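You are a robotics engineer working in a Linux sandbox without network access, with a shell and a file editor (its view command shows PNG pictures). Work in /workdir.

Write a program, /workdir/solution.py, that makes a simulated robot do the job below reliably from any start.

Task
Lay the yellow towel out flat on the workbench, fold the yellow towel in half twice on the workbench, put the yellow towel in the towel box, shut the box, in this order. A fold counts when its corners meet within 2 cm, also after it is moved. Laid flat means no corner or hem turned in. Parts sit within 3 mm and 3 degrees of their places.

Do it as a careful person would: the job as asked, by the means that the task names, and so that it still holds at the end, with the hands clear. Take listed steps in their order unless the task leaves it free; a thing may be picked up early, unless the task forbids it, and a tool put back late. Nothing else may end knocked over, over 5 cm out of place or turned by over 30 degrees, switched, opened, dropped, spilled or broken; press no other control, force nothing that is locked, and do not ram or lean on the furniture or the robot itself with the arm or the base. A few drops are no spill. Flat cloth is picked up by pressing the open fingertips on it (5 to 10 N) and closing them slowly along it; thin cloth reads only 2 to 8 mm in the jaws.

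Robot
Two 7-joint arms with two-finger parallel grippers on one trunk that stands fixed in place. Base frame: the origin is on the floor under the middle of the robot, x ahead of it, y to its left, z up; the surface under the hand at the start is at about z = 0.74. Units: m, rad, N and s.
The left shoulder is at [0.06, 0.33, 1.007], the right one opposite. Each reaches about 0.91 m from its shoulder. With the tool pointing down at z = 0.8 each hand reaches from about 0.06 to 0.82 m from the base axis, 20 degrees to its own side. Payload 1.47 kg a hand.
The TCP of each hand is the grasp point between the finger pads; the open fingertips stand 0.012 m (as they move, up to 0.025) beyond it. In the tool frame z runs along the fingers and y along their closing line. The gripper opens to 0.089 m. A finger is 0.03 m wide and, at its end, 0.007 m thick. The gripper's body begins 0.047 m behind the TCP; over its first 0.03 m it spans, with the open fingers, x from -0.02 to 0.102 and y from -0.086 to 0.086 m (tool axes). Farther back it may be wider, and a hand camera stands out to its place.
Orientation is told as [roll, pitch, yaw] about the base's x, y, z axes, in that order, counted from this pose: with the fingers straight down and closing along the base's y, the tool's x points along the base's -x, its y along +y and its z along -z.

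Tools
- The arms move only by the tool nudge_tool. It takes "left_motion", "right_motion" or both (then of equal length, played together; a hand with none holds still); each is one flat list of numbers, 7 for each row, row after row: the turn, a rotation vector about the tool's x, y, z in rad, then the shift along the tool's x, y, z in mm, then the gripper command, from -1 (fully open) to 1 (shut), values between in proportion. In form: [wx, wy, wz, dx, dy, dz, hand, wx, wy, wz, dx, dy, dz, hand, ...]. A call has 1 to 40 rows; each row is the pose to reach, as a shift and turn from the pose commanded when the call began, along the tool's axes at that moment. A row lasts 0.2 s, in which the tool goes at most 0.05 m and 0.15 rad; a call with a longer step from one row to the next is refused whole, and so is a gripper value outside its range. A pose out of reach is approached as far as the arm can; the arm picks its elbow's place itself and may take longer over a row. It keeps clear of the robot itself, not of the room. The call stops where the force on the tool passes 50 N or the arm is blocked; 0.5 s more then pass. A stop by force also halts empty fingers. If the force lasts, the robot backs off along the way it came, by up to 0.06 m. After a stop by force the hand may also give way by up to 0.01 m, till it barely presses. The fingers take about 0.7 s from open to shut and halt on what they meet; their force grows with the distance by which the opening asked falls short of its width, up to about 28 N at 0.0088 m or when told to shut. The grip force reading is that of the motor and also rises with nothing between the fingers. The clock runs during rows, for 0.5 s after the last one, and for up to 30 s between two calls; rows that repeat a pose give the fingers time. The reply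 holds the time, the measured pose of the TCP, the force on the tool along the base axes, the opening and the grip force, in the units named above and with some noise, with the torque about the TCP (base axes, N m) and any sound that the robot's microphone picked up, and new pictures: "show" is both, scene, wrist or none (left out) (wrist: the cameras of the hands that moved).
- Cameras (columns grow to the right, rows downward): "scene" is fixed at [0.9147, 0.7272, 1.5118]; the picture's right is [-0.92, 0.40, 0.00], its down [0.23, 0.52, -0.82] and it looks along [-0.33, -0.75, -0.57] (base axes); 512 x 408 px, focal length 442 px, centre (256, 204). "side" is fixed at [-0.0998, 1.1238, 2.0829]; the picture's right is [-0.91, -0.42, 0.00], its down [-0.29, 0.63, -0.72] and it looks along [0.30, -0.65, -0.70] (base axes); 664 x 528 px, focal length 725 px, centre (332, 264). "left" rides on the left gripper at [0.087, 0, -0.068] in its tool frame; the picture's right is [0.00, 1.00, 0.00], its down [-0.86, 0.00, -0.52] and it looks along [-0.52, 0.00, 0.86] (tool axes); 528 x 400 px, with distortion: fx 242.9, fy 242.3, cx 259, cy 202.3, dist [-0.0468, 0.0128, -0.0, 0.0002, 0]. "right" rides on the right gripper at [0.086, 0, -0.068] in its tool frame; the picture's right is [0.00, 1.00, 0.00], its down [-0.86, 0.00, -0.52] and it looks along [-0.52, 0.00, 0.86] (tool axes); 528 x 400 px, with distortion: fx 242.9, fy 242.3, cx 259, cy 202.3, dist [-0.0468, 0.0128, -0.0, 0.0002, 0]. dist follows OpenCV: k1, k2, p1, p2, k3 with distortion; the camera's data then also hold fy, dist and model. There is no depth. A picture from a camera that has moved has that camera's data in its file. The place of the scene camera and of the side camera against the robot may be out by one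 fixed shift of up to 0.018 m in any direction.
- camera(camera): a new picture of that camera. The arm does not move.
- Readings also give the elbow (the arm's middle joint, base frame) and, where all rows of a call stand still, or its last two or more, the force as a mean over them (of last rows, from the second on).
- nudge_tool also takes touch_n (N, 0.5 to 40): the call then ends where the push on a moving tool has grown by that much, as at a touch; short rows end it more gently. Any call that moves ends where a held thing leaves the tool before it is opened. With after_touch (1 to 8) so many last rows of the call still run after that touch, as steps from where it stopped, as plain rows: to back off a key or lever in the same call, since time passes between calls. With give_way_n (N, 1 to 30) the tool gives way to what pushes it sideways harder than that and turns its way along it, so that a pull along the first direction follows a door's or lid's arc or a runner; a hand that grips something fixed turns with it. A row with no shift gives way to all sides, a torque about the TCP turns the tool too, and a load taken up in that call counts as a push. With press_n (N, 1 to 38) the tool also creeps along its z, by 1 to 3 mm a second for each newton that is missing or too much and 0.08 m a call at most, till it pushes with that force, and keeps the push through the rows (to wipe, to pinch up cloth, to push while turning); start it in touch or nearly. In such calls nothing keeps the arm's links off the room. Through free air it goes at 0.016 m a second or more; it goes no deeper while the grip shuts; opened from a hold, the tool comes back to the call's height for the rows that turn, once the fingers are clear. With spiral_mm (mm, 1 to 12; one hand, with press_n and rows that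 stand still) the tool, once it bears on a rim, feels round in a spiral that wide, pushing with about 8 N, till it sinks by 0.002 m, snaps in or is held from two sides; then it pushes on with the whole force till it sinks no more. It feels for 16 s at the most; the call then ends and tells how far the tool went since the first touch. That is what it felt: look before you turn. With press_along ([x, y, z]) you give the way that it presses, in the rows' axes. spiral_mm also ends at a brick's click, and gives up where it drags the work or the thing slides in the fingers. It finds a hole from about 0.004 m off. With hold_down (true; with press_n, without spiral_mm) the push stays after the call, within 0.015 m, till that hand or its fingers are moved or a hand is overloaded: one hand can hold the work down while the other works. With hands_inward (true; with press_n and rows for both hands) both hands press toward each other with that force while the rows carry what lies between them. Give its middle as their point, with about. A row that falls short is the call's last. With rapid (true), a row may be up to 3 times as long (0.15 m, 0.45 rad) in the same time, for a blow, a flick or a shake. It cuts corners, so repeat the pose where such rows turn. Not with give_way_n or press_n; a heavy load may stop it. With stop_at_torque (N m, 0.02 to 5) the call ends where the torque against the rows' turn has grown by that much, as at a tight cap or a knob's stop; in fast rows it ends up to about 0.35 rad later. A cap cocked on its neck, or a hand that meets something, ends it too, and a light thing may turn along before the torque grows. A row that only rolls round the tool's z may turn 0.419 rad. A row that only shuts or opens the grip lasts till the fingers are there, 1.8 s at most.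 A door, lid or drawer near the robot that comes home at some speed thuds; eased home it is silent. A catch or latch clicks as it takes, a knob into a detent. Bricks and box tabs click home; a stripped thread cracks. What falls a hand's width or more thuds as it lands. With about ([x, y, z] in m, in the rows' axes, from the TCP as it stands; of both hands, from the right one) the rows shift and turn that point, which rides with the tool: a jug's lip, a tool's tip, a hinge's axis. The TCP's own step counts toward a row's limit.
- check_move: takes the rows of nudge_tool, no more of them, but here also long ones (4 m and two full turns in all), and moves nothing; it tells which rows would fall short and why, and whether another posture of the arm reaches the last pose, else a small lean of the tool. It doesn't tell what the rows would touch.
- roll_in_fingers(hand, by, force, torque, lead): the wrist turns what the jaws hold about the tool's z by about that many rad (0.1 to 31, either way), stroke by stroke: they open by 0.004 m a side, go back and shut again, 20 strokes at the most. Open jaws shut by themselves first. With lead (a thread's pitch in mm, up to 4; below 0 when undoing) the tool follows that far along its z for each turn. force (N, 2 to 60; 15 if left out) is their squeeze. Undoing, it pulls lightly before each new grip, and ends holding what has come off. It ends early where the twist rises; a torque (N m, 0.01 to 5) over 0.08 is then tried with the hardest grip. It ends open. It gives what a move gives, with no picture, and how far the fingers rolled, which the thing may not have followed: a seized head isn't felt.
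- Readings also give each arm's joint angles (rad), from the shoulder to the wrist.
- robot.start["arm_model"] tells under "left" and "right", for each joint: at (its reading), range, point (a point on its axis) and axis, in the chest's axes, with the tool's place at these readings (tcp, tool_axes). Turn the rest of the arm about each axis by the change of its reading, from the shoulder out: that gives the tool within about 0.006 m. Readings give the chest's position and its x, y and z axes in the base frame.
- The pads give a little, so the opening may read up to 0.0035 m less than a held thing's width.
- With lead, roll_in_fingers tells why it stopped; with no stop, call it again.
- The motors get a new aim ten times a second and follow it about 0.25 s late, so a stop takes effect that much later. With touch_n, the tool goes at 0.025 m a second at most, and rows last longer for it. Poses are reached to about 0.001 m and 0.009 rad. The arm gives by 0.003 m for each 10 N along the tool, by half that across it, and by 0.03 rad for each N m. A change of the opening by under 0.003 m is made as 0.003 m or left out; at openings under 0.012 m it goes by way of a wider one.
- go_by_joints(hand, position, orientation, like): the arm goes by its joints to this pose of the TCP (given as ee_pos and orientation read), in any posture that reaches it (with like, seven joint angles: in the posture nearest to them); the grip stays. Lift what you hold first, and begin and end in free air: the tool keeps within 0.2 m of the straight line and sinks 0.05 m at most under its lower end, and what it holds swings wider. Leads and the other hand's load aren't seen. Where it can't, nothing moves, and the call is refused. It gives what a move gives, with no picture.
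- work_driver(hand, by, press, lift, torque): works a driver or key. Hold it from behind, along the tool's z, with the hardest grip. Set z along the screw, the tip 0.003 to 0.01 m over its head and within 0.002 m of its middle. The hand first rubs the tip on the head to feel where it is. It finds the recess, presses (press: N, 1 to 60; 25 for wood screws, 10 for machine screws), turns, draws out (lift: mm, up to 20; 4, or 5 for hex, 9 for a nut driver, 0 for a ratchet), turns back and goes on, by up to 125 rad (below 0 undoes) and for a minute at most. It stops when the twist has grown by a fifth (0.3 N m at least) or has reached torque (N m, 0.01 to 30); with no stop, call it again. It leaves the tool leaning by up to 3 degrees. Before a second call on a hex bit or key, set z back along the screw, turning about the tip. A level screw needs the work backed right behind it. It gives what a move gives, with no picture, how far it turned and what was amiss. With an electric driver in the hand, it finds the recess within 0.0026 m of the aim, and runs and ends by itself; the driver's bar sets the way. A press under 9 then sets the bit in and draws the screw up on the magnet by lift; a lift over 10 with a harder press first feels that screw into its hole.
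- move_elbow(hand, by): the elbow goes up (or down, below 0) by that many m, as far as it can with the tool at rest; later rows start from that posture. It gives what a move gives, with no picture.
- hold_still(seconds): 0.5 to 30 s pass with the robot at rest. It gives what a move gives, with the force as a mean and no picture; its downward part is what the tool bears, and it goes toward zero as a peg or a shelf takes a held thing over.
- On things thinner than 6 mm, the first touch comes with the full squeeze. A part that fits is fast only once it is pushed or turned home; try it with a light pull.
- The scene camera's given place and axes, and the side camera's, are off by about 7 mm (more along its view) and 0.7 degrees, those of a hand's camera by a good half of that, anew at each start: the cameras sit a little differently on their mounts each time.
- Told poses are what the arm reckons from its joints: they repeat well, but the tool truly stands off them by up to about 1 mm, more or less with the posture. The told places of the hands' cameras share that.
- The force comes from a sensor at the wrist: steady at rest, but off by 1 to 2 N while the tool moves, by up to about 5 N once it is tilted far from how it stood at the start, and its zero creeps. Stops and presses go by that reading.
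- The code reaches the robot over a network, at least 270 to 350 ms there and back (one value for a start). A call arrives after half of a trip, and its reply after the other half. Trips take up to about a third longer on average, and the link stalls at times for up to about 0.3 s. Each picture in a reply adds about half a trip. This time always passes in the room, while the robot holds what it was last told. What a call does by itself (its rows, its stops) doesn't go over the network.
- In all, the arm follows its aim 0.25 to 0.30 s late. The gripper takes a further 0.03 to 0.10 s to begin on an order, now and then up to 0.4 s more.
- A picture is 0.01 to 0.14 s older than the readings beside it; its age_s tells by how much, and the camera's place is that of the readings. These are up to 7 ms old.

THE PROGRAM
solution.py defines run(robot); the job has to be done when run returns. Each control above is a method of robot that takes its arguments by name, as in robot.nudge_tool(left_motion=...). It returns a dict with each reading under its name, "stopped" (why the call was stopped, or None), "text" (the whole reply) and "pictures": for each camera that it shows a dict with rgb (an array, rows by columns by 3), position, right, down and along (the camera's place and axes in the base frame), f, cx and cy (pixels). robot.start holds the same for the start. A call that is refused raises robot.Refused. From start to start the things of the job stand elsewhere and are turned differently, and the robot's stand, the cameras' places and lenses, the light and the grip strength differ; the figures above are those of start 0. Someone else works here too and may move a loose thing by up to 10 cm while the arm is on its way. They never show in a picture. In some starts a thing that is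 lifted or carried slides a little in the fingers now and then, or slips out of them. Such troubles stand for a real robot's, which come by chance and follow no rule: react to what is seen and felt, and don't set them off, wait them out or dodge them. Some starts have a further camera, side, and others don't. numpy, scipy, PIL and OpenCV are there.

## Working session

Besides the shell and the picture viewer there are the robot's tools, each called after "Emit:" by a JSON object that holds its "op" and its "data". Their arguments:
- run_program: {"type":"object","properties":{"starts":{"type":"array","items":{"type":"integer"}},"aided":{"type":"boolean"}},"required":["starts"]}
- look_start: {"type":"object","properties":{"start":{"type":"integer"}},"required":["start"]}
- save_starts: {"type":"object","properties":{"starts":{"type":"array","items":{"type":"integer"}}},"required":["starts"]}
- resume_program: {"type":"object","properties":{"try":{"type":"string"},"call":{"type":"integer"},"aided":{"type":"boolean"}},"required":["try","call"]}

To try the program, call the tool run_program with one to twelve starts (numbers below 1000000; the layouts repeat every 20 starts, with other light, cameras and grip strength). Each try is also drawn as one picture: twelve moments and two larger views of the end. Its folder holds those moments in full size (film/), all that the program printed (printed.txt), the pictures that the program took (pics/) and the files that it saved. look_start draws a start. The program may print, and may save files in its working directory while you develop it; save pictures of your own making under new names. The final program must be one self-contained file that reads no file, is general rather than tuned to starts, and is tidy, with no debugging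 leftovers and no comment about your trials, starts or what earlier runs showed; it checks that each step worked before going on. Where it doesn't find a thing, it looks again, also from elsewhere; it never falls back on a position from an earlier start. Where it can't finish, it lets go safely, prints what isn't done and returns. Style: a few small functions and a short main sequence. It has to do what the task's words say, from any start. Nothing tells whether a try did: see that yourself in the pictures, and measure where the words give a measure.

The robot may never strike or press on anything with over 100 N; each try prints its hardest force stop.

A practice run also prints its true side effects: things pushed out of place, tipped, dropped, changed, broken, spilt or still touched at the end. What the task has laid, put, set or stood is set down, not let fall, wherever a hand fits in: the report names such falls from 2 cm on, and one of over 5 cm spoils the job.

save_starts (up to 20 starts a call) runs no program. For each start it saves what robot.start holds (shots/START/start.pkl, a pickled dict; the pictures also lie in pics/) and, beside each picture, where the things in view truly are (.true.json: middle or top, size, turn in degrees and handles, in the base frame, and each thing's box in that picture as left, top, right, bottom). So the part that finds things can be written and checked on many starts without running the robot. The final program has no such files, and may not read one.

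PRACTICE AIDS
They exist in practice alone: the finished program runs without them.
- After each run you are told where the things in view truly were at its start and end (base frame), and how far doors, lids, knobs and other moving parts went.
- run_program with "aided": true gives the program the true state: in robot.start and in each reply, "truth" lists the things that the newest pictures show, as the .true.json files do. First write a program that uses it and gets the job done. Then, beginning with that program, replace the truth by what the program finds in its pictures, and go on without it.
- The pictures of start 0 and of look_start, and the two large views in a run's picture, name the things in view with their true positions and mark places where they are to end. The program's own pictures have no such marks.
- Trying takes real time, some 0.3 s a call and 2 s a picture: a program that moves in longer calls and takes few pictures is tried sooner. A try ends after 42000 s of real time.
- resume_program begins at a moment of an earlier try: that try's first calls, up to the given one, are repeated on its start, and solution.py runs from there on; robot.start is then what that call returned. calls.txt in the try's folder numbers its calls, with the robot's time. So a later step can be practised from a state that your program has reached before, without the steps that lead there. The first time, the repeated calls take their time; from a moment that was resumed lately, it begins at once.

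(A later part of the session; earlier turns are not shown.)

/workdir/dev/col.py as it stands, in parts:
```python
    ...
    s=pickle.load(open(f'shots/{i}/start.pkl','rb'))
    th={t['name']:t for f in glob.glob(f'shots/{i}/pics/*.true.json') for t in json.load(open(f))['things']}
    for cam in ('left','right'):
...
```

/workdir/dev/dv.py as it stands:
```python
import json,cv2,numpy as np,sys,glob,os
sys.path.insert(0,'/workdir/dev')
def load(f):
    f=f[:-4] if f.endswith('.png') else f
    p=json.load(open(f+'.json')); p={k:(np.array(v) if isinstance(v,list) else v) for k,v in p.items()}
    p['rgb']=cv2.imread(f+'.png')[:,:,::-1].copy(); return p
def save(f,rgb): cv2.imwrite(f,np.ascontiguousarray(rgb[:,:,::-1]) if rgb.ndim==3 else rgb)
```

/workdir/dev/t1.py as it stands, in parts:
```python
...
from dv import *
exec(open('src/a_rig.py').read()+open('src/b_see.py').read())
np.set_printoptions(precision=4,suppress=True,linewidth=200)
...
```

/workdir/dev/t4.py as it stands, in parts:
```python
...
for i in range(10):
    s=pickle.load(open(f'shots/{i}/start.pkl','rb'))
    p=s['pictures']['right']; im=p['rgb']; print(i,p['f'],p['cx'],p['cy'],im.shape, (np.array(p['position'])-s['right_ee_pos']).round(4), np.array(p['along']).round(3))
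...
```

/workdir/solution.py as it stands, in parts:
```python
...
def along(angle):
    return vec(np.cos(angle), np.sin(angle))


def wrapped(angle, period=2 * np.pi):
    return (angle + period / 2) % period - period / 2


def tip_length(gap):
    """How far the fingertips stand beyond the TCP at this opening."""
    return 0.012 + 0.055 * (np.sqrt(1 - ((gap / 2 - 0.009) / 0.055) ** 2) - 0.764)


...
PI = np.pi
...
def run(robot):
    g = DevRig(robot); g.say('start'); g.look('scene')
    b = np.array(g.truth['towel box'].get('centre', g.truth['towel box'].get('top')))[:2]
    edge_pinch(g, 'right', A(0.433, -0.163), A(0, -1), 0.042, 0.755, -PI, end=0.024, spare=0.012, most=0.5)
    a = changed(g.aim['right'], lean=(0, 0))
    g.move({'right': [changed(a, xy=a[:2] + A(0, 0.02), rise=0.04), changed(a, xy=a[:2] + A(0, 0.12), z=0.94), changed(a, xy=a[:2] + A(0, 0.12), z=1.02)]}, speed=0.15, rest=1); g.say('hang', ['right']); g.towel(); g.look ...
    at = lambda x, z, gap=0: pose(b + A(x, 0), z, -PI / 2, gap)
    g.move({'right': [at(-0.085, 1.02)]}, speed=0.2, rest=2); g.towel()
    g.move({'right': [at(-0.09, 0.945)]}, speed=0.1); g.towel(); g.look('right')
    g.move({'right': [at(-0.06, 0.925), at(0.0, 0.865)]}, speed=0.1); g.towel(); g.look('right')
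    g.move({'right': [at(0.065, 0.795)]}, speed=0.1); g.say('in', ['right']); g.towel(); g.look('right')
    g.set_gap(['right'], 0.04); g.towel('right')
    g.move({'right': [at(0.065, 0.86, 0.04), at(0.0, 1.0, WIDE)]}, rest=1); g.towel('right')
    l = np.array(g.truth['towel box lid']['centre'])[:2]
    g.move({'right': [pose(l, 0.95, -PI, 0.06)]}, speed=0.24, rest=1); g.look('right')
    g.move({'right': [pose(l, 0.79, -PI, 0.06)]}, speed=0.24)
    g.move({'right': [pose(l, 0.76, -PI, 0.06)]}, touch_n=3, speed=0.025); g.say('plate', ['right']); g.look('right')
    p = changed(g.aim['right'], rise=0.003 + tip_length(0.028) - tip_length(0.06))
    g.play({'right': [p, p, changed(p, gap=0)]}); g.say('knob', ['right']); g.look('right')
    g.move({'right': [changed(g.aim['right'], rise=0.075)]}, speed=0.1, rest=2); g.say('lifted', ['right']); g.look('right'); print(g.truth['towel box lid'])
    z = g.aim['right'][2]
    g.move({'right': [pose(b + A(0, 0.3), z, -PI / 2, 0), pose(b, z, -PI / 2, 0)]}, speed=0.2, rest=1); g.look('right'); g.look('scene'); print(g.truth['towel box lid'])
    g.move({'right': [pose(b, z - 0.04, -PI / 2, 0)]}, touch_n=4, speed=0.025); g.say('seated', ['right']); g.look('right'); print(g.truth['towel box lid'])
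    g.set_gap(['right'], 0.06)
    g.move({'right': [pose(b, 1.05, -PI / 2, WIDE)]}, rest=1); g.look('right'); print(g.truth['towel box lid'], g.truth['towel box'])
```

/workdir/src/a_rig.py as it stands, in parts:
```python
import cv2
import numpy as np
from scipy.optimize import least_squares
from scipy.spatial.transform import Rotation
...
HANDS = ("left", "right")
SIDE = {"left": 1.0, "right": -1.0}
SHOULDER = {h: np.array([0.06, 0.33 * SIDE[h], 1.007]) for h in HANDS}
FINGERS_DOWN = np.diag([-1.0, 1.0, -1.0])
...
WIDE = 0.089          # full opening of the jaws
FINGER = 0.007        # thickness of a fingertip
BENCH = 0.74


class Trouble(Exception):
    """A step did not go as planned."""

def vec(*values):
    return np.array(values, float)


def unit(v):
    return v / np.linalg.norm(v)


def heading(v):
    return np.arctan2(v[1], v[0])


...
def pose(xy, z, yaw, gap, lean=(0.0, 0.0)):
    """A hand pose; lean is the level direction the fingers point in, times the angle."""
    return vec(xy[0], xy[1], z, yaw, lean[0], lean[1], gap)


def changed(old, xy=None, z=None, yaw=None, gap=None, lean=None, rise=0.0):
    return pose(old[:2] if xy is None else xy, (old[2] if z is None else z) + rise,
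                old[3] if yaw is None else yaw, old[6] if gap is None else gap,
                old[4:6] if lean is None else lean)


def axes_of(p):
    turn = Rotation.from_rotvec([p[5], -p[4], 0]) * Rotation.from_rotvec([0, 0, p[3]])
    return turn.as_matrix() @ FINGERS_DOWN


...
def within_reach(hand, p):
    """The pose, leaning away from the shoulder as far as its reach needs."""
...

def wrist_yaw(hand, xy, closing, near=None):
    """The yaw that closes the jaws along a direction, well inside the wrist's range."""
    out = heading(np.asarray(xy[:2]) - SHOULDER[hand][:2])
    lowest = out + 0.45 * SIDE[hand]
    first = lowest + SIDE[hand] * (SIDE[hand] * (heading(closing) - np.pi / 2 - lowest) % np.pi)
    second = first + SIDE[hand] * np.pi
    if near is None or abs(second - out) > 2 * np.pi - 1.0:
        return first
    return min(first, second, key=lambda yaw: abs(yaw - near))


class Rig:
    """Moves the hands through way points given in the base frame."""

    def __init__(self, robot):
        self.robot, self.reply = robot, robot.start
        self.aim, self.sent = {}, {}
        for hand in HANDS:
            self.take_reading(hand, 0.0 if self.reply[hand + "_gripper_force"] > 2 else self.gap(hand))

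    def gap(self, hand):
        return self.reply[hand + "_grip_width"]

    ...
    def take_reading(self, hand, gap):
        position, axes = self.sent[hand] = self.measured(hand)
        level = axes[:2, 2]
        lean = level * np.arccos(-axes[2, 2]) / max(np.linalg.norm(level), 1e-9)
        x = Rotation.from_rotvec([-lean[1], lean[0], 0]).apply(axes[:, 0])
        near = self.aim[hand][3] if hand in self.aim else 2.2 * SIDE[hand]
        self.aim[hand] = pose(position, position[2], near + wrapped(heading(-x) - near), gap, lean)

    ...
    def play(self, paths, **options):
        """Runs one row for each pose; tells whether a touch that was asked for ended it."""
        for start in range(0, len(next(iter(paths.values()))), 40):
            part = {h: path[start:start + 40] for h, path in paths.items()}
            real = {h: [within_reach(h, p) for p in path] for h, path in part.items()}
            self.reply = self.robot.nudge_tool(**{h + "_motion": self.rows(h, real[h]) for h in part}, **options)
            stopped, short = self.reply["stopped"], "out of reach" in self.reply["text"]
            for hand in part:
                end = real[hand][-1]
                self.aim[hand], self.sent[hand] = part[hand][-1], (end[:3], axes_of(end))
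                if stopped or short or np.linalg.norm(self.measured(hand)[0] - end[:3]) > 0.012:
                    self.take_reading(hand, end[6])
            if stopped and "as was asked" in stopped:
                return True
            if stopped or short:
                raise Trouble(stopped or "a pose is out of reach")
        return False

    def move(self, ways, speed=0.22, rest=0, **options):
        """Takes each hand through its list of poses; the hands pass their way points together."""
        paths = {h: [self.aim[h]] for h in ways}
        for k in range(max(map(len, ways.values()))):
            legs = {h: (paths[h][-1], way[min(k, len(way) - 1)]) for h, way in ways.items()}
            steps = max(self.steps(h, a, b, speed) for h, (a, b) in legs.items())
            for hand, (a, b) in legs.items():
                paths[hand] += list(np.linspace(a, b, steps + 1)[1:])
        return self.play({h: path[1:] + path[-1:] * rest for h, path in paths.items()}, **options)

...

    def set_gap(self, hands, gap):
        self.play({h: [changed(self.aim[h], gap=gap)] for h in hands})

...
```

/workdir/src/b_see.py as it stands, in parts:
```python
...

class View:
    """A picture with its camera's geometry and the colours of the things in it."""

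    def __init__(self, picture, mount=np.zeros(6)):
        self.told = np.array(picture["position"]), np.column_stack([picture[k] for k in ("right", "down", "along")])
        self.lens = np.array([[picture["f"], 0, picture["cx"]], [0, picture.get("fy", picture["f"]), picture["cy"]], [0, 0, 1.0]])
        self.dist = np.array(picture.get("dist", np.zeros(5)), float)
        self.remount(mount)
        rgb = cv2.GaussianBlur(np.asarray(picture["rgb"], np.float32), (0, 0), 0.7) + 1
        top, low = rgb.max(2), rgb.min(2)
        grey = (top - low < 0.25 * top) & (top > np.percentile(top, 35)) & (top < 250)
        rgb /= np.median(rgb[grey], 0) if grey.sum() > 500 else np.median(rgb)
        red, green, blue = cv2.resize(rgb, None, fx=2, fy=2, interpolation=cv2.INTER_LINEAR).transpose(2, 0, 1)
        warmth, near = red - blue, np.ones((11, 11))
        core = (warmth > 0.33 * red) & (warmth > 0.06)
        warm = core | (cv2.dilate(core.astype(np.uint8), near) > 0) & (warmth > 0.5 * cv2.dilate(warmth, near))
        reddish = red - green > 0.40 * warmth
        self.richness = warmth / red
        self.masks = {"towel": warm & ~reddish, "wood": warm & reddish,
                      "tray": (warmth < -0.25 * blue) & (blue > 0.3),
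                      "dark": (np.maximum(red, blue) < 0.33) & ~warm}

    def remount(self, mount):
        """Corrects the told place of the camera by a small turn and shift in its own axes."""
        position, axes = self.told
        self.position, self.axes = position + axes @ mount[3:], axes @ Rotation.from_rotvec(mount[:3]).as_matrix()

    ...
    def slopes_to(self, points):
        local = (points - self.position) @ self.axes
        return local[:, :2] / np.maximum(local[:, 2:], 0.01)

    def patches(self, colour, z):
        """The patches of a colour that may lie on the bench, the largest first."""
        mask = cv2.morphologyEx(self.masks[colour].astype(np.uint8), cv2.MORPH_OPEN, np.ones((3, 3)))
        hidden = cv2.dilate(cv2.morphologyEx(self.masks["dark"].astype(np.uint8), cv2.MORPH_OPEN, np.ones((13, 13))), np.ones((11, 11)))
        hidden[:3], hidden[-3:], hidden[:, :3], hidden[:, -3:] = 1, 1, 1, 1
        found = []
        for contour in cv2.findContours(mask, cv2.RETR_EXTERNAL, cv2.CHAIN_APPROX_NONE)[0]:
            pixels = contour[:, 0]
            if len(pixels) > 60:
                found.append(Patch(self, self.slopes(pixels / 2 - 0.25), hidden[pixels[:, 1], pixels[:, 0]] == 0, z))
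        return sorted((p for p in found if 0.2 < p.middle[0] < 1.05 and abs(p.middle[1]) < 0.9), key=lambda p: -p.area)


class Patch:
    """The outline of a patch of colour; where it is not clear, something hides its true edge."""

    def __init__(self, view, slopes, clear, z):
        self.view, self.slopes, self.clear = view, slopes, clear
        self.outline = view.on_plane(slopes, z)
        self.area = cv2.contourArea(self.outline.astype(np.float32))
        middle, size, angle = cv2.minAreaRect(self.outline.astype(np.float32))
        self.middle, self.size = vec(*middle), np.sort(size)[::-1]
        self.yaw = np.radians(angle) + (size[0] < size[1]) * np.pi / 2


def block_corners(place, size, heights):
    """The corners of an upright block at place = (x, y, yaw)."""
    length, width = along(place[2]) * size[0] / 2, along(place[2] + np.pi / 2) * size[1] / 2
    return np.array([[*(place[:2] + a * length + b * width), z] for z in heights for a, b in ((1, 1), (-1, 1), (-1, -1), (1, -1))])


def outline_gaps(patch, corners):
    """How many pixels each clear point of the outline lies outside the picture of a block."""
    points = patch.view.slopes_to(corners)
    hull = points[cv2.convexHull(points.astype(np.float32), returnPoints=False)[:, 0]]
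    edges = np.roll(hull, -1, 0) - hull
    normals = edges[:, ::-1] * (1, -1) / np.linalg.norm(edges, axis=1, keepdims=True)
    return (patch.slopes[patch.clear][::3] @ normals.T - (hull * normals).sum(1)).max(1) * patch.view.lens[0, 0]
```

```bash
cd /workdir && python3 - <<'EOF'
s=open('src/a_rig.py').read()
s=s.replace('''import cv2
import numpy as np
from scipy.optimize''','''"""Spreads a crumpled towel, folds it twice, lays it in its box and puts the lid on."""
from collections import namedtuple
from itertools import combinations

import cv2
import numpy as np
from scipy.ndimage import gaussian_filter1d, minimum_filter1d
from scipy.optimize''')
s=s.replace('''BENCH = 0.74
''','''BENCH = 0.74
CLEAR = 0.88          # an empty hand passes over everything at this height
''')
a=s.index("def wrist_yaw"); b=s.index("class Rig")
s=s[:a]+'''def closing_yaw(direction):
    """A yaw with which the jaws close along a direction."""
    return heading(direction) - np.pi / 2


def half_turns(hand, *stations):
    """The half turns to add to the yaws of (xy, yaw) stations to keep the wrist in mid-range."""
    turns = [yaw - heading(xy[:2] - SHOULDER[hand][:2]) for xy, yaw in stations]
    return np.pi * np.round(SIDE[hand] - (max(turns) + min(turns)) / (2 * np.pi))


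def other(hand):
    return HANDS[hand == "left"]


'''+s[b:]
s=s.replace('''        self.aim, self.sent = {}, {}
''','''        self.aim, self.sent, self.mount = {}, {}, {h: np.zeros(6) for h in HANDS}
''')
a=s.index("    def set_gap")
s=s[:a]+'''    def travel(self, goals):
        """Takes empty hands over the things on the bench to their goals; an idle hand makes room."""
        for hand in HANDS:
            if hand not in goals:
                now, room = self.aim[hand], SIDE[hand] * goals[other(hand)][1] + 0.42
                if SIDE[hand] * now[1] < room or now[2] < CLEAR:
                    y = SIDE[hand] * min(max(room, SIDE[hand] * now[1]), 0.68)
                    goals = {**goals, hand: pose((0.40, y), 1.0, SIDE[hand] * np.pi, WIDE)}
        high = lambda p: changed(p, z=max(p[2], CLEAR))
        try:
            self.move({h: [high(self.aim[h]), high(p), p] for h, p in goals.items()}, speed=0.24)
        except OutOfReach:
            for hand in sorted(goals, key=lambda h: -SIDE[h] * (goals[h][1] - self.aim[h][1])):
                self.swing(hand, high(goals[hand]))
            self.move({h: [p] for h, p in goals.items()})

    def swing(self, hand, goal):
        """Goes to a pose by the joints, in a posture far from their ends."""
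        real = within_reach(hand, goal)
        angles = Rotation.from_matrix(axes_of(real) @ FINGERS_DOWN).as_euler("xyz")
        try:
            self.reply = self.robot.go_by_joints(hand=hand, position=real[:3].tolist(), orientation=angles.tolist(), like=EASY_POSTURE)
        except self.robot.Refused as refusal:
            raise Trouble(f"the {hand} arm finds no way: {refusal}")
        self.aim[hand] = goal
        self.take_reading(hand, goal[6])

    def set_gap(self, hands, gap):
        self.play({h: [changed(self.aim[h], gap=gap)] for h in hands})

    def touch_down(self, hand, lowest, force=4):
        """Lowers the hand gently; tells whether it met something."""
        return self.move({hand: [changed(self.aim[hand], z=lowest)]}, speed=0.025, touch_n=force)

    def holds(self, hand):
        return self.aim[hand][6] == 0 and self.gap(hand) > 0.0015

    def look(self, hand):
        return View(self.robot.camera(camera=hand)["pictures"][hand], self.mount[hand])
'''
s=s.replace('''            if stopped or short:
                raise Trouble(stopped or "a pose is out of reach")''','''            if stopped or short:
                raise Trouble(stopped) if stopped else OutOfReach("a pose is out of reach")''')
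s=s.replace('''def vec(*values)''','''class OutOfReach(Trouble):
    """An arm could not follow its way."""


def vec(*values)''')
s=s.replace('''CLEAR = 0.88 ''','''EASY_POSTURE = [0.0, 0.0, 0.0, 1.8, 0.0, 1.4, 0.0]
CLEAR = 0.88 ''')
s=s.replace('''            for hand, (a, b) in legs.items():
                paths[hand] += list(np.linspace(a, b, steps + 1)[1:])
        return self.play({h: path[1:] + path[-1:] * rest for h, path in paths.items()}, **options)''','''            if any(np.abs(b - a).max() > 1e-5 for a, b in legs.values()):
                for hand, (a, b) in legs.items():
                    paths[hand] += list(np.linspace(a, b, steps + 1)[1:])
        return self.play({h: path[1:] + path[-1:] * rest for h, path in paths.items()}, **options)''')
open('src/a_rig.py','w').write(s)

s=open('src/b_see.py').read()
s=s.replace('''                      "dark": (np.maximum(red, blue) < 0.33) & ~warm}''','''                      "pale": (np.abs(warmth) < 0.2 * red) & (red > 0.5),
                      "dark": (np.maximum(red, blue) < 0.33) & ~warm}''')
a=s.index("    def patches"); b=s.index("class Patch")
s=s[:a]+'''    def shows(self, colour, xy, z):
        """For each point at height z, whether the picture has this colour there."""
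        slopes = self.slopes_to(np.column_stack([xy, np.full(len(xy), z)])).clip(-1.6, 1.6)
        pixels = cv2.projectPoints(np.column_stack([slopes, np.ones(len(xy))]), np.zeros(3), np.zeros(3), self.lens, self.dist)[0]
        mask = np.pad(self.masks[colour], 1)
        column, row = np.clip(2 * pixels[:, 0] + 2, 0, vec(*mask.shape[::-1]) - 1).astype(int).T
        return mask[row, column]

    def patches(self, colour, z):
        """The patches of a colour that may lie on the bench, the largest first."""
        opened = lambda name, size: cv2.morphologyEx(self.masks[name].astype(np.uint8), cv2.MORPH_OPEN, np.ones((size, size)))
        hidden = cv2.dilate(opened("dark", 13), np.ones((11, 11)))
        hidden[:3], hidden[-3:], hidden[:, :3], hidden[:, -3:] = 1, 1, 1, 1
        found = []
        for contour in cv2.findContours(opened(colour, 3), cv2.RETR_EXTERNAL, cv2.CHAIN_APPROX_NONE)[0]:
            pixels = contour[:, 0]
            if len(pixels) < 80:
                continue
            inside = cv2.drawContours(np.zeros_like(hidden), [contour], 0, 1, -1) > 0
            if colour != "towel" or np.percentile(self.richness[inside], 75) > 0.52:
                found.append(Patch(self, self.slopes(pixels / 2 - 0.25), hidden[pixels[:, 1], pixels[:, 0]] == 0, z))
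        return sorted((p for p in found if 0.2 < p.middle[0] < 1.05 and abs(p.middle[1]) < 0.9), key=lambda p: -p.area)


'''+s[b:]
s+='''

def softened(gaps, scale):
    return np.sign(gaps) * scale * np.sqrt(np.log1p((gaps / scale) ** 2))


def fit_block(patch, place, heights):
    """The place of a block as large as the box that explains a patch, and the share of its outline that agrees."""
    def gaps(q):
        return outline_gaps(patch, block_corners(q[:3], BOX, vec(*heights) + q[3])) + BLUR

    q = vec(*place, 0)
    for scale in (8, 0.7):
        q = least_squares(lambda q: np.append(softened(gaps(q), scale), q[3] / 0.001), q, x_scale=0.004).x
    return q[:3], np.mean(np.abs(gaps(q)) < 2)


def fit_mount(patches, place):
    """The correction of a camera's told place with which its views of the box agree, and the box's place."""
    def errors(q, scale):
        for patch in patches:
            patch.view.remount(q[:6])
        corners = block_corners(q[6:9], BOX, (BENCH, RIM))
        gaps = np.concatenate([outline_gaps(patch, corners) + q[9] for patch in patches])
        return np.concatenate([softened(gaps, scale), q[:3] / 0.0017, q[3:6] / 0.001])

    q = vec(*np.zeros(6), *place, BLUR)
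    for scale in (4, 0.7):
        fit = least_squares(errors, q, args=(scale,), x_scale=[0.004] * 9 + [1])
        q = fit.x
    return q[:6], q[6:9], np.mean(np.abs(fit.fun) < 1)


Corner = namedtuple("Corner", "tip inward opening blunt flaw")


def ring_of(outline, step=0.002):
    """The outline as evenly spaced points, counter-clockwise."""
    points = gaussian_filter1d(outline, 1.5, axis=0, mode="wrap")
    if cv2.contourArea(points.astype(np.float32), oriented=True) < 0:
        points = points[::-1]
    points = np.vstack([points, points[:1]])
    way = np.append(0, np.linalg.norm(np.diff(points, axis=0), axis=1).cumsum())
    return np.column_stack([np.interp(np.arange(0, way[-1], step), way, points[:, k]) for k in (0, 1)])


def line_through(points):
    """A point on the best line, its direction from the first point to the last, and the points' scatter."""
    middle = points.mean(0)
    _, spread, axes = np.linalg.svd(points - middle)
    return middle, axes[0] * np.sign(axes[0] @ (points[-1] - points[0])), spread[1] / np.sqrt(len(points))


def corners_of(outline):
    """The tips of an outline; the flaw tells how unlike a crisp, square cloth corner each one is."""
    ring = ring_of(outline)
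    angle = (heading((np.roll(ring, 13, 0) - ring).T) - heading((np.roll(ring, -13, 0) - ring).T)) % (2 * np.pi)
    corners = []
    for i in np.flatnonzero((angle == minimum_filter1d(angle, 17, mode="wrap")) & (angle < 2.45)):
        (a, u, rough_u), (b, v, rough_v) = (line_through(ring.take(i + way * np.arange(4, 24), 0, mode="wrap")) for way in (1, -1))
        opening = (heading(v) - heading(u)) % (2 * np.pi)
        inward = unit(ring.take(i + np.arange(-20, 21), 0, mode="wrap").mean(0) - ring[i])
        near = ring.take(i + np.arange(-6, 7), 0, mode="wrap")
        tip = near[np.argmin(near @ inward)]
        meeting = a + u * np.linalg.lstsq(np.column_stack([u, -v]), b - a, rcond=None)[0][0]
        blunt = np.linalg.norm(meeting - tip)
        flaw = min(blunt / 0.007, 2) + min((rough_u + rough_v) / 0.002, 1.5) + abs(opening - np.pi / 2) / (0.3 if opening > np.pi / 2 else 0.8)
        corners.append(Corner(tip - 0.002 * inward, inward, opening, blunt, flaw))
    return corners
'''
s=s.replace('''class View:''','''BOX = vec(0.25, 0.19)         # outer size of the box and of its lid
RIM = BENCH + 0.055
PLATE, PLUG = 0.006, 0.005    # thickness of the lid's plate and of the plug under it
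KNOB = 0.03
TOWEL = vec(0.40, 0.277)
LAYER = 0.004
BLUR = 0.7                    # pixels by which an outline lies inside the true edge


class View:''',1)
open('src/b_see.py','w').write(s)
EOF
cat > dev/t5.py <<'EOF'
import sys; sys.path.insert(0,'/workdir/dev')
from dv import *
exec(open('src/a_rig.py').read()+open('src/b_see.py').read())
np.set_printoptions(precision=3,suppress=True,linewidth=200)
def draw(f,S=1100):
    pic=load(f); v=View(pic); ps=v.patches('towel',0.744)
    im=np.zeros((560,700,3),np.uint8)
    if not ps: return im
    p=ps[0]; c=p.middle
    X,Y=np.meshgrid(c[0]+(280-np.arange(560))/S,c[1]+(350-np.arange(700))/S,indexing='ij')
    sl=v.slopes_to(np.column_stack([X.ravel(),Y.ravel(),X.ravel()*0+.744])).clip(-1.6,1.6)
    uv=cv2.projectPoints(np.column_stack([sl,np.ones(len(sl))]),np.zeros(3),np.zeros(3),v.lens,v.dist)[0].reshape(560,700,2).astype(np.float32)
    im=cv2.remap(pic['rgb'],uv[...,0],uv[...,1],cv2.INTER_CUBIC)
    px=lambda q:(int(350-(q[1]-c[1])*S),int(280-(q[0]-c[0])*S))
    for q in ring_of(p.outline)[::2]: cv2.circle(im,px(q),0,(255,0,0),-1)
    for k in corners_of(p.outline):
        cv2.line(im,px(k.tip),px(k.tip+.03*k.inward),(0,0,255),1); cv2.putText(im,f'{k.flaw:.1f}/{np.degrees(k.opening):.0f}/{k.blunt*1000:.0f}',px(k.tip-.015*k.inward+(0,.04)),0,.55,(200,0,200),2)
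    cv2.putText(im,f'{f[5:14]} {os.path.basename(f)} a={p.area/TOWEL.prod():.2f} {p.size} c={p.middle} {p.clear.mean():.2f}',(3,16),0,.55,(255,0,0),2)
    return im
if __name__=='__main__':
    ims=[draw(f) for f in sys.argv[2:]]; n=int(sys.argv[1])
    while len(ims)%n: ims.append(ims[0]*0)
    im=np.vstack([np.hstack(ims[i:i+n]) for i in range(0,len(ims),n)]); s=min(1,1900/im.shape[1])
    save('v/m.png',cv2.resize(im,None,fx=s,fy=s,interpolation=cv2.INTER_AREA))
EOF
python3 dev/t5.py 3 runs/004_start9/pics/026_left runs/005_start9/pics/062_left runs/006_start9/pics/064_right runs/007_start9/pics/087_right runs/009_start9/pics/092_right runs/009_start9/pics/106_right
```

```text
(no output)
```

View /workdir/v/m.png

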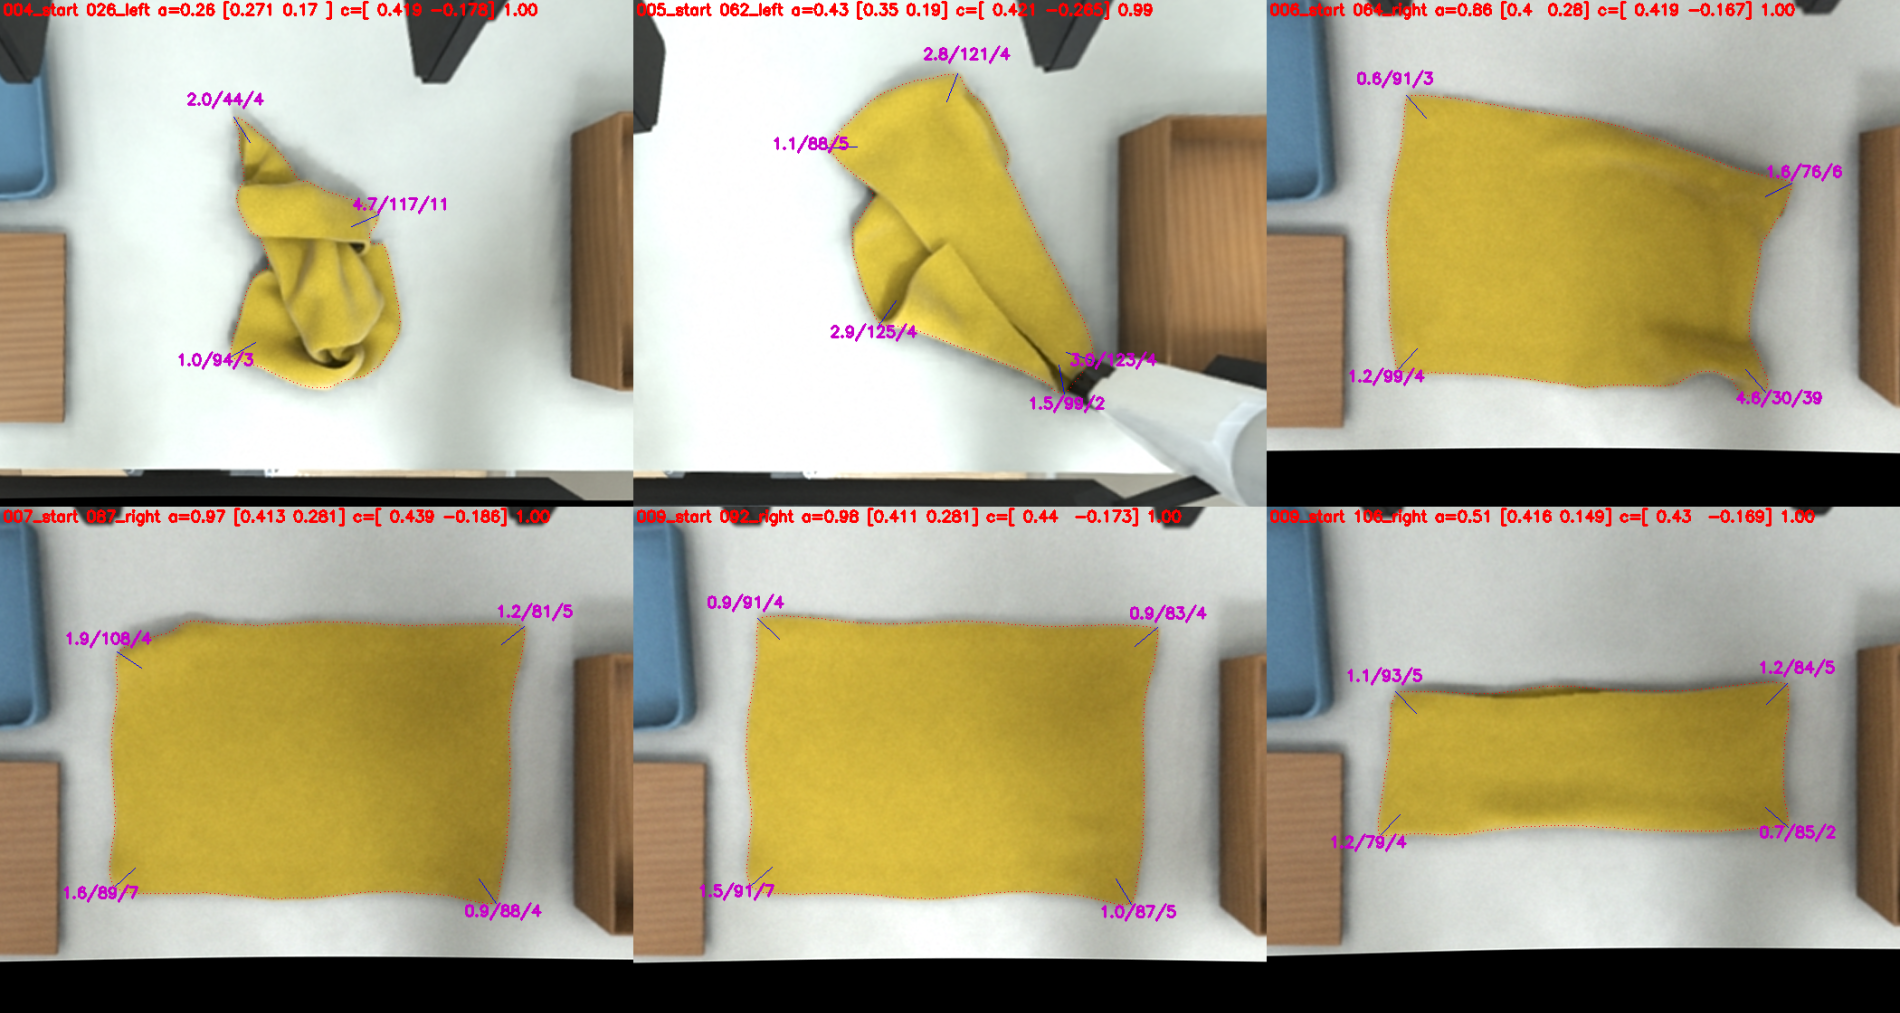

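```bash
cd /workdir && cat > src/c_find.py <<'EOF'


# ---------------------------------------------------------------- finding things

VANTAGES = [(0.50, -0.50), (0.50, -0.15), (0.50, 0.20), (0.62, 0.45), (0.62, -0.68), (0.66, -0.1)]


def nearer_hand(xy):
    return "left" if xy[1] > 0.0 else "right"


def look_at(rig, hand, xy, height=1.05, yaw=None):
    """A view from above in which the open fingers do not hide the place."""
    yaw = SIDE[hand] * np.pi if yaw is None else yaw
    rig.travel({hand: pose(xy - 0.05 * along(yaw), height, yaw, WIDE)})
    return rig.look(hand)


def search(rig, name, pick, near, hand=None):
    """The whole outline of a thing: looks at a likely place first and then all over the bench."""
    for place in [near, *sorted(VANTAGES, key=lambda v: np.linalg.norm(v - near))]:
        for height in (1.05, 1.08, 1.14):
            patch = pick(look_at(rig, hand or nearer_hand(place), vec(*place), height))
            if patch is None:
                break
            if patch.clear.mean() > 0.98 or height > 1.1:
                return patch
            place = np.clip(patch.middle, (0.33, -0.70), (0.70, 0.45))
        hand = None
    raise Trouble(f"the {name} is nowhere to be seen")


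def wooden(view, z, with_knob):
    """The lid, which has a knob in its middle, or the box, which has none."""
    for patch in view.patches("wood", z):
        inner = patch.middle + 0.004 * np.mgrid[-10:11, -10:11].reshape(2, -1).T
        knob = np.mean(~view.shows("wood", inner, z) & ~view.shows("towel", inner, z)) > 0.04
        if 0.5 < patch.area / BOX.prod() < 1.6 and patch.size[0] < 0.34 and knob == with_knob:
            return patch


def find_block(rig, near, top, is_lid, hand=None):
    """The place (x, y, yaw) of the lid or the box."""
    name = "lid" if is_lid else "box"
    for _ in range(3):
        patch = search(rig, name, lambda view: wooden(view, top, is_lid), near[:2], hand)
        place, share = fit_block(patch, vec(*patch.middle, patch.yaw), (top - PLATE if is_lid else BENCH, top))
        if share > 0.7:
            return vec(*place[:2], wrapped(place[2], np.pi))
        near = patch.middle + (0.02, 0)
    raise Trouble(f"the {name} is not clearly seen")


def find_lid(rig, near, hand=None):
    return find_block(rig, near, BENCH + PLUG + PLATE, True, hand)


def find_box(rig, near):
    return find_block(rig, near, RIM, False, "right")


def find_towel(rig, near, hand=None):
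    def largest(view):
        return next((p for p in view.patches("towel", BENCH + LAYER) if p.area > 0.004), None)

    return search(rig, "towel", largest, near, hand)


def calibrate(rig):
    """Finds the box, and from three sides of it how the right hand's camera truly sits."""
    box = vec(*VANTAGES[0], 0)
    for _ in range(3):
        box = find_box(rig, box)
        stands = ((-0.5, (0.03, 0.02), 1.08), (-1.0, (0.02, -0.06), 1.0), (-1.5, (-0.04, 0.02), 1.08))
        patches = [wooden(look_at(rig, "right", box[:2] + shift, z, turn * np.pi), RIM, False) for turn, shift, z in stands]
        if all(patches):
            mount, box, share = fit_mount(patches, box)
            if share > 0.85:
                rig.mount["right"] = mount
                return box
    raise Trouble("the views of the box do not agree")


class Site:
    """Where the things stand, and the free strip of the bench between them."""

    def __init__(self, rig):
        self.box = calibrate(rig)
        self.lid = find_lid(rig, vec(*VANTAGES[2]))
        self.towel = find_towel(rig, self.lid[:2] + (0.2, 0), "left")
        self.tray = self.tray_in(self.towel.view)
        self.near = 0.30

    @staticmethod
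    def tray_in(view):
        parts = [p.outline for p in view.patches("tray", BENCH + 0.02)]
        return cv2.convexHull(np.vstack(parts).astype(np.float32))[:, 0] if parts else np.zeros((0, 2), np.float32)

    @staticmethod
    def footprint(place):
        return block_corners(place, BOX, [0])[:, :2].astype(np.float32)

    @property
    def right(self):
        return self.footprint(self.box)[:, 1].max()

    @property
    def left(self):
        tray = self.tray[self.tray[:, 0] < self.near + 0.33]
        return min(self.footprint(self.lid)[:, 1].min(), tray[:, 1].min(initial=1))

    @property
    def middle(self):
        """The y of the middle of the spread towel, with more room beside the tall box."""
        return self.right + TOWEL[0] / 2 + np.clip(self.left - self.right - TOWEL[0] - 0.025, 0.045, 0.08)

    def find_edge(self, view):
        """Sets how near to the robot the towel may lie on the bench."""
        xs = np.arange(0.44, 0.25, -0.005)
        ys = np.linspace(self.right + 0.08, self.right + 0.3, 9)
        bench = [np.mean(view.shows("pale", np.column_stack([np.full(9, x), ys]), BENCH)) > 0.5 for x in xs]
        self.near = max(0.30, xs[np.argmin(bench + [False]) - 1] + 0.03)

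    def room_for(self, xy, closing, gap):
        """Whether fingers that stand on the bench there miss the box, the tray and the lid."""
        def meets(outline, beyond):
            fingers = block_corners(vec(*xy, heading(closing)), (gap + 2 * beyond, 0.036), [0])[:, :2]
            return len(outline) > 2 and cv2.intersectConvexConvex(fingers.astype(np.float32), outline)[0] > 0

        return not (meets(self.footprint(self.box), 0.025) or meets(self.tray, 0.012))
EOF
cat > src/d_flat.py <<'EOF'


# ---------------------------------------------------------------- laying the towel flat

def pinch(rig, spots, gap, highest=BENCH + 0.02):
    """Sets open fingertips on the cloth at each hand's (xy, yaw) and closes them along it."""
    rig.travel({h: pose(xy, highest + tip_length(gap), yaw, gap) for h, (xy, yaw) in spots.items()})
    for hand in spots:
        rig.touch_down(hand, BENCH + tip_length(gap) - 0.006)

    def closing(p):
        wiggle = 0.001 * along(p[3])
        return [changed(p, xy=p[:2] + wiggle * (k % 2), gap=gap * share, rise=tip_length(gap * share) - tip_length(gap) - 0.001)
                for k, share in enumerate((1, 0.85, 0.7, 0.55, 0.4, 0))]

    rig.play({h: closing(rig.aim[h]) for h in spots})
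    if not all(map(rig.holds, spots)):
        raise Trouble("the fingers found no cloth")


def carry(rig, ways, speed=0.22, **options):
    """Moves hands that hold the cloth, and checks that they still do."""
    touched = rig.move(ways, speed, **options)
    if not all(map(rig.holds, ways)):
        raise Trouble("the cloth slipped from the fingers")
    return touched


def trail(rig, site, hand, xy, yaw, gap, highest):
    """Hangs the towel from one point and draws it down onto the bench: its lowest corner ends up as a tip."""
    start = vec(site.near + 0.33, site.middle + 0.13)
    end = vec(site.near + 0.03, site.middle - 0.12 if hand == "right" else site.middle)
    yaw += half_turns(hand, (xy, yaw), (start, yaw), (end, yaw))
    pinch(rig, {hand: (xy, yaw)}, gap, highest)
    level = changed(rig.aim[hand], lean=(0, 0))
    carry(rig, {hand: [changed(level, z=0.98), changed(level, xy=start, z=1.25)]}, rest=2)
    carry(rig, {hand: [changed(level, xy=start + 0.25 * (end - start), z=1.17), changed(level, xy=end, z=0.785)]})
    rig.set_gap([hand], 0.05)


def both_at(x, middle, spacing, z, yaws):
    return {h: pose((x, middle + SIDE[h] * spacing / 2), z, yaws[h], 0) for h in HANDS}


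def in_turn(stations):
    return {h: [station[h] for station in stations] for h in HANDS}


def spread(rig, site, left, right):
    """Lifts two corners, pulls the cloth taut between them and draws it down onto the bench."""
    spots, yaws = {}, {}
    for hand, corner, partner in (("left", left, right), ("right", right, left)):
        xy, yaw = corner.tip + 0.02 * corner.inward, closing_yaw(corner.inward)
        inward = heading(partner.tip - corner.tip)
        across = inward + wrapped(yaw - inward, np.pi)
        turn = wrapped(-SIDE[hand] * 0.75 * np.pi - across)
        yaw += half_turns(hand, (xy, yaw), (vec(site.near, site.middle + SIDE[hand] * 0.17), yaw + turn))
        spots[hand], yaws[hand] = (xy, yaw), yaw + turn
    pinch(rig, spots, 0.048)
    spacing = min(np.linalg.norm(spots["left"][0] - spots["right"][0]) - 0.025, 0.42)
    up = {h: changed(rig.aim[h], lean=(0, 0), rise=0.06) for h in HANDS}
    carry(rig, in_turn([up, both_at(site.near + 0.22, site.middle, spacing, 1.06, yaws)]))
    carry(rig, in_turn([both_at(site.near + 0.22, site.middle, 0.47, 1.06, yaws)]), 0.025, touch_n=2)
    spacing = min(rig.aim["left"][1] - rig.aim["right"][1] - 0.008, 0.38)
    way = ((0.38, 1.06), (0.28, 0.98), (0.13, 0.80), (0.03, 0.775))
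    stations = [both_at(site.near + x, site.middle, spacing, z, yaws) for x, z in way]
    carry(rig, in_turn(stations[:1]), 0.15)
    carry(rig, in_turn(stations[1:]))
    rig.set_gap(HANDS, 0.05)


def square_corners(patch):
    """The outermost points of a rectangle that lies about square to the robot: near left, near right, far right, far left."""
    ring = ring_of(patch.outline)
    return np.array([ring[np.argmax(ring @ way)] for way in ((-1, 1), (-1, -1), (1, -1), (1, 1))])


def is_flat(patch):
    quad = square_corners(patch)
    sides = np.linalg.norm(quad - np.roll(quad, -1, 0), axis=1) / np.tile(TOWEL, 2)
    crisp = [c.tip for c in corners_of(patch.outline) if c.blunt < 0.009 and abs(c.opening - np.pi / 2) < 0.3]
    return (patch.area > 0.95 * TOWEL.prod() and sides.min() > 0.93 and sides.max() < 1.05
            and all(any(np.linalg.norm(q - tip) < 0.012 for tip in crisp) for q in quad))


def can_pinch(site, hand, corner):
    xy = corner.tip + 0.02 * corner.inward
    return np.linalg.norm(xy - SHOULDER[hand][:2]) < 0.755 and xy[0] > 0.26 and site.room_for(xy, corner.inward, 0.048)


def best_pair(site, patch):
    """The two tips that are most like the ends of a long hem, or else of a diagonal."""
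    pairs = []
    for left, right in combinations(sorted(corners_of(patch.outline), key=lambda c: -c.tip[1]), 2):
        length = np.linalg.norm(left.tip - right.tip)
        if length > 0.32 and left.tip[1] - right.tip[1] > 0.2 and can_pinch(site, "left", left) and can_pinch(site, "right", right):
            pairs.append((left.flaw + right.flaw + 2.5 * (length > 1.08 * TOWEL[0]), left, right))
    return min(pairs, key=lambda pair: pair[0])[1:] if pairs else None


def thickest_point(patch):
    ring = ring_of(patch.outline, 0.005).astype(np.float32)
    grid = patch.middle + 0.01 * np.mgrid[-15:16, -15:16].reshape(2, -1).T
    return max(grid, key=lambda xy: cv2.pointPolygonTest(ring, tuple(map(float, xy)), True))


def lay_flat(rig, site):
    """Opens the towel step by step; returns its outline once it lies flat."""
    tangled, areas = True, []
    for _ in range(12):
        patch = site.towel
        if is_flat(patch):
            return patch
        tips = [c for c in corners_of(patch.outline) if can_pinch(site, "right", c)]
        pair = best_pair(site, patch)
        try:
            if tangled or not (tips or pair):
                xy = thickest_point(patch)
                trail(rig, site, nearer_hand(xy), xy, np.pi / 2, 0.06, BENCH + 0.08)
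                areas = []
            elif pair:
                spread(rig, site, *pair)
            else:
                tip = max(tips, key=lambda c: np.linalg.norm(c.tip - patch.middle) - 0.01 * c.flaw)
                trail(rig, site, "right", tip.tip + 0.02 * tip.inward, closing_yaw(tip.inward), 0.048, BENCH + 0.03)
        except Trouble as trouble:
            recover(rig, site, trouble)
        site.towel = find_towel(rig, vec(site.near + 0.17, site.middle), "right")
        areas.append(site.towel.area / TOWEL.prod())
        tangled = len(areas) > 3 and max(areas[-3:]) < min(0.8, max(areas[:-3]) + 0.05)
    raise Trouble("the towel does not come to lie flat")


def recover(rig, site, trouble):
    """Sets down on the free strip whatever cloth is still held, and opens the hands."""
    print("Trying again:", trouble)
    holding = [h for h in HANDS if rig.holds(h) and rig.aim[h][2] > 0.80]
    if len(holding) == 1:
        idle = other(holding[0])
        rig.move({idle: [changed(rig.aim[idle], gap=0.05, rise=0.05), pose((0.40, site.middle + SIDE[idle] * 0.42), 1.05, SIDE[idle] * np.pi, WIDE)]})
    if holding:
        down = {h: changed(rig.aim[h], xy=(site.near + 0.08, site.middle + SIDE[h] * 0.14), lean=(0, 0)) for h in holding}
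        over = {h: changed(p, xy=p[:2] + (0.15, 0), z=max(p[2], 0.95)) for h, p in down.items()}
        rig.move({h: [over[h], changed(down[h], z=0.795)] for h in holding})
    shut = [h for h in HANDS if rig.aim[h][6] < 0.03]
    if shut:
        rig.set_gap(shut, 0.045)
EOF
cat > dev/dbg.py <<'EOF'

import time
np.set_printoptions(precision=4, suppress=True, linewidth=200)
_Rig = Rig
class Rig(_Rig):
    def __init__(s, robot):
        s.truth = {}; s.t0 = time.time(); s.note(robot.start)
        _Rig.__init__(s, robot)
    def note(s, r):
        for t in r.get('truth') or []: s.truth[t['name']] = t
    def play(s, paths, **kw):
        try: return _Rig.play(s, paths, **kw)
        finally:
            extra = [l for l in s.reply['text'].split('\n') if not l.startswith(('time_s', 'left_', 'right_', 'chest')) and 'joints allow' not in l and 'as much as was asked' not in l]
            if extra: print('   !!', s.reply['time_s'], ' | '.join(extra)); s.say('after')
    def look(s, cam):
        r = s.robot.camera(camera=cam); s.note(r); return View(r['pictures'][cam], s.mount.get(cam, np.zeros(6)))
    def say(s, tag, hands=HANDS):
        r = s.reply; f = lambda v, n=3: str(np.round(v, n).tolist()).replace(' ', '')
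        print(f"[{tag}] t={r['time_s']} wall={time.time()-s.t0:.0f}", *[f"| {h[0]} {f(r[h+'_ee_pos'])} w={r[h+'_grip_width']} j={f(r[h+'_joint angles'],1)}" for h in hands])
    def towel(s, cam=None):
        if cam: s.look(cam)
        t = s.truth.get('yellow towel')
        if not t: return
        C = np.array(t['own_corners'])
        print('    true', str(t['own_corners']).replace(' ', ''), 'top', t['top_z'], 'open', t['lies_open'], 'd01,23|12,30|02,13', [round(1000 * np.linalg.norm(C[a] - C[b])) for a, b in ((0, 1), (2, 3), (1, 2), (3, 0), (0, 2), (1, 3))]); return t
A = vec; PI = np.pi
def _wrap(name, after):
    f = globals().get(name)
    if f is None: return
    def g(*a, **k):
        r = f(*a, **k); after(r, *a, **k); return r
    globals()[name] = g
_wrap('find_towel', lambda p, rig, *a: (rig.say('towel', []), print(f'    seen a={p.area/TOWEL.prod():.3f} size={p.size} mid={p.middle} clear={p.clear.mean():.2f}', [f'({c.tip[0]:.3f},{c.tip[1]:.3f})f{c.flaw:.1f}' for c in corners_of(p.outline)]), rig.towel()))
_wrap('find_block', lambda p, rig, near, top, lid, *a: print('    lid' if lid else '    box', p, 'true', {k: v for k, v in rig.truth.get('towel box lid' if lid else 'towel box', {}).items() if k in ('centre', 'top', 'yaw', 'tilt')}))
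_wrap('fit_mount', lambda r, *a: print('    mount', *r))
_wrap('pinch', lambda r, rig, spots, *a: rig.say('pinched', list(spots)))
_wrap('edge_pinch', lambda r, rig, *a, **k: rig.say('edge pinched', ['right']))
_wrap('carry', lambda r, rig, ways, *a, **k: rig.say('carried' + (' taut' if r else ''), list(ways)))
EOF
cat > dev/f1.py <<'EOF'
def run(robot):
    rig = Rig(robot); site = Site(rig)
    site.find_edge(look_at(rig, 'right', vec(0.42, site.middle)))
    print('site', site.near, site.right, site.left, site.middle)
    lay_flat(rig, site)
EOF
cat > dev/mk2.sh <<'EOF'
#!/bin/sh
cd /workdir; cat src/[a-y]_*.py dev/dbg.py $(for f in "$@"; do echo dev/$f.py; done) > solution.py; python3 -c "import ast;ast.parse(open('solution.py').read())"; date
EOF
dev/mk2.sh f1; cat > dev/t6.py <<'EOF'
import sys,pickle; sys.path.insert(0,'/workdir/dev')
from dv import *
exec(''.join(open(f).read() for f in sorted(glob.glob('src/[a-y]_*.py'))))
np.set_printoptions(precision=3,suppress=True,linewidth=200)
for d in sorted(glob.glob('shots/*'),key=lambda s:int(s[6:])):
    s=pickle.load(open(d+'/start.pkl','rb'))
    th={t['name']:t for f in glob.glob(d+'/pics/*.true.json') for t in json.load(open(f))['things']}
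    v=View(s['pictures']['left']); T=v.patches('towel',.76); L=wooden(v,.751,True); B=wooden(View(s['pictures']['right']),RIM,False)
    f=fit_block(L,vec(*L.middle,L.yaw),(.745,.751)) if L else None
    print(d[6:],[(p.middle,round(p.area,3)) for p in T],'lid',f and (f[0][:2]-th['towel box lid']['centre'][:2],round(f[1],2),round(L.clear.mean(),2)),'box',B and (B.middle,round(B.clear.mean(),2)),'tray',len(Site.tray_in(v)))
EOF
python3 dev/t6.py
```

```text
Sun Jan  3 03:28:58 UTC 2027
0 [(array([0.757, 0.194]), 0.036)] lid (array([-0.003, -0.001]), np.float64(1.0), np.float64(1.0)) box (array([ 0.465, -0.577]), np.float64(0.72)) tray 32
1 [(array([0.721, 0.243]), 0.039)] lid (array([-0.001, -0.002]), np.float64(1.0), np.float64(0.67)) box None tray 90
2 [(array([0.675, 0.253]), 0.035)] lid (array([-0.003,  0.004]), np.float64(1.0), np.float64(0.75)) box (array([ 0.44 , -0.459]), np.float64(0.63)) tray 26
3 [(array([0.695, 0.247]), 0.036)] lid (array([0.006, 0.002]), np.float64(1.0), np.float64(1.0)) box (array([ 0.461, -0.523]), np.float64(0.71)) tray 33
4 [(array([0.728, 0.14 ]), 0.037)] lid (array([-0.004,  0.003]), np.float64(1.0), np.float64(0.93)) box None tray 37
5 [(array([0.744, 0.281]), 0.034)] lid (array([-0.001, -0.   ]), np.float64(1.0), np.float64(0.91)) box (array([ 0.461, -0.426]), np.float64(0.77)) tray 28
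6 [(array([0.771, 0.257]), 0.04)] lid (array([ 0.002, -0.   ]), np.float64(1.0), np.float64(0.71)) box None tray 31
7 [(array([0.727, 0.305]), 0.036)] lid (array([-0.001,  0.006]), np.float64(1.0), np.float64(1.0)) box (array([ 0.465, -0.471]), np.float64(0.55)) tray 26
8 [(array([0.675, 0.228]), 0.036)] lid (array([-0.001, -0.002]), np.float64(1.0), np.float64(1.0)) box (array([ 0.441, -0.451]), np.float64(0.56)) tray 22
9 [(array([0.59 , 0.189]), 0.035)] lid (array([0.003, 0.003]), np.float64(1.0), np.float64(0.65)) box None tray 33
10 [(array([0.736, 0.155]), 0.039)] lid (array([0.001, 0.002]), np.float64(1.0), np.float64(1.0)) box (array([ 0.502, -0.515]), np.float64(0.78)) tray 29
11 [(array([0.625, 0.363]), 0.037)] lid (array([-0.004,  0.002]), np.float64(1.0), np.float64(0.95)) box (array([ 0.414, -0.419]), np.float64(0.75)) tray 21
12 [(array([0.76 , 0.265]), 0.034)] lid (array([0.006, 0.006]), np.float64(1.0), np.float64(1.0)) box (array([ 0.518, -0.464]), np.float64(0.88)) tray 38
13 [(array([0.724, 0.229]), 0.039)] lid (array([-0.003,  0.002]), np.float64(1.0), np.float64(1.0)) box (array([ 0.443, -0.445]), np.float64(0.62)) tray 29
14 [(array([0.618, 0.135]), 0.036)] lid (array([-0.001,  0.   ]), np.float64(1.0), np.float64(0.66)) box None tray 23
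15 [(array([0.676, 0.326]), 0.032)] lid (array([-0.001,  0.003]), np.float64(1.0), np.float64(1.0)) box (array([ 0.512, -0.467]), np.float64(0.84)) tray 36
16 [(array([0.727, 0.217]), 0.035)] lid (array([-0.008,  0.001]), np.float64(1.0), np.float64(1.0)) box (array([ 0.418, -0.523]), np.float64(0.79)) tray 32
17 [(array([0.728, 0.121]), 0.036)] lid (array([-0.003, -0.   ]), np.float64(1.0), np.float64(1.0)) box (array([ 0.463, -0.623]), np.float64(0.76)) tray 32
18 [(array([0.705, 0.122]), 0.036)] lid (array([-0.004, -0.004]), np.float64(1.0), np.float64(1.0)) box None tray 30
19 [(array([0.657, 0.242]), 0.036)] lid (array([ 0.002, -0.   ]), np.float64(1.0), np.float64(0.74)) box None tray 24
```

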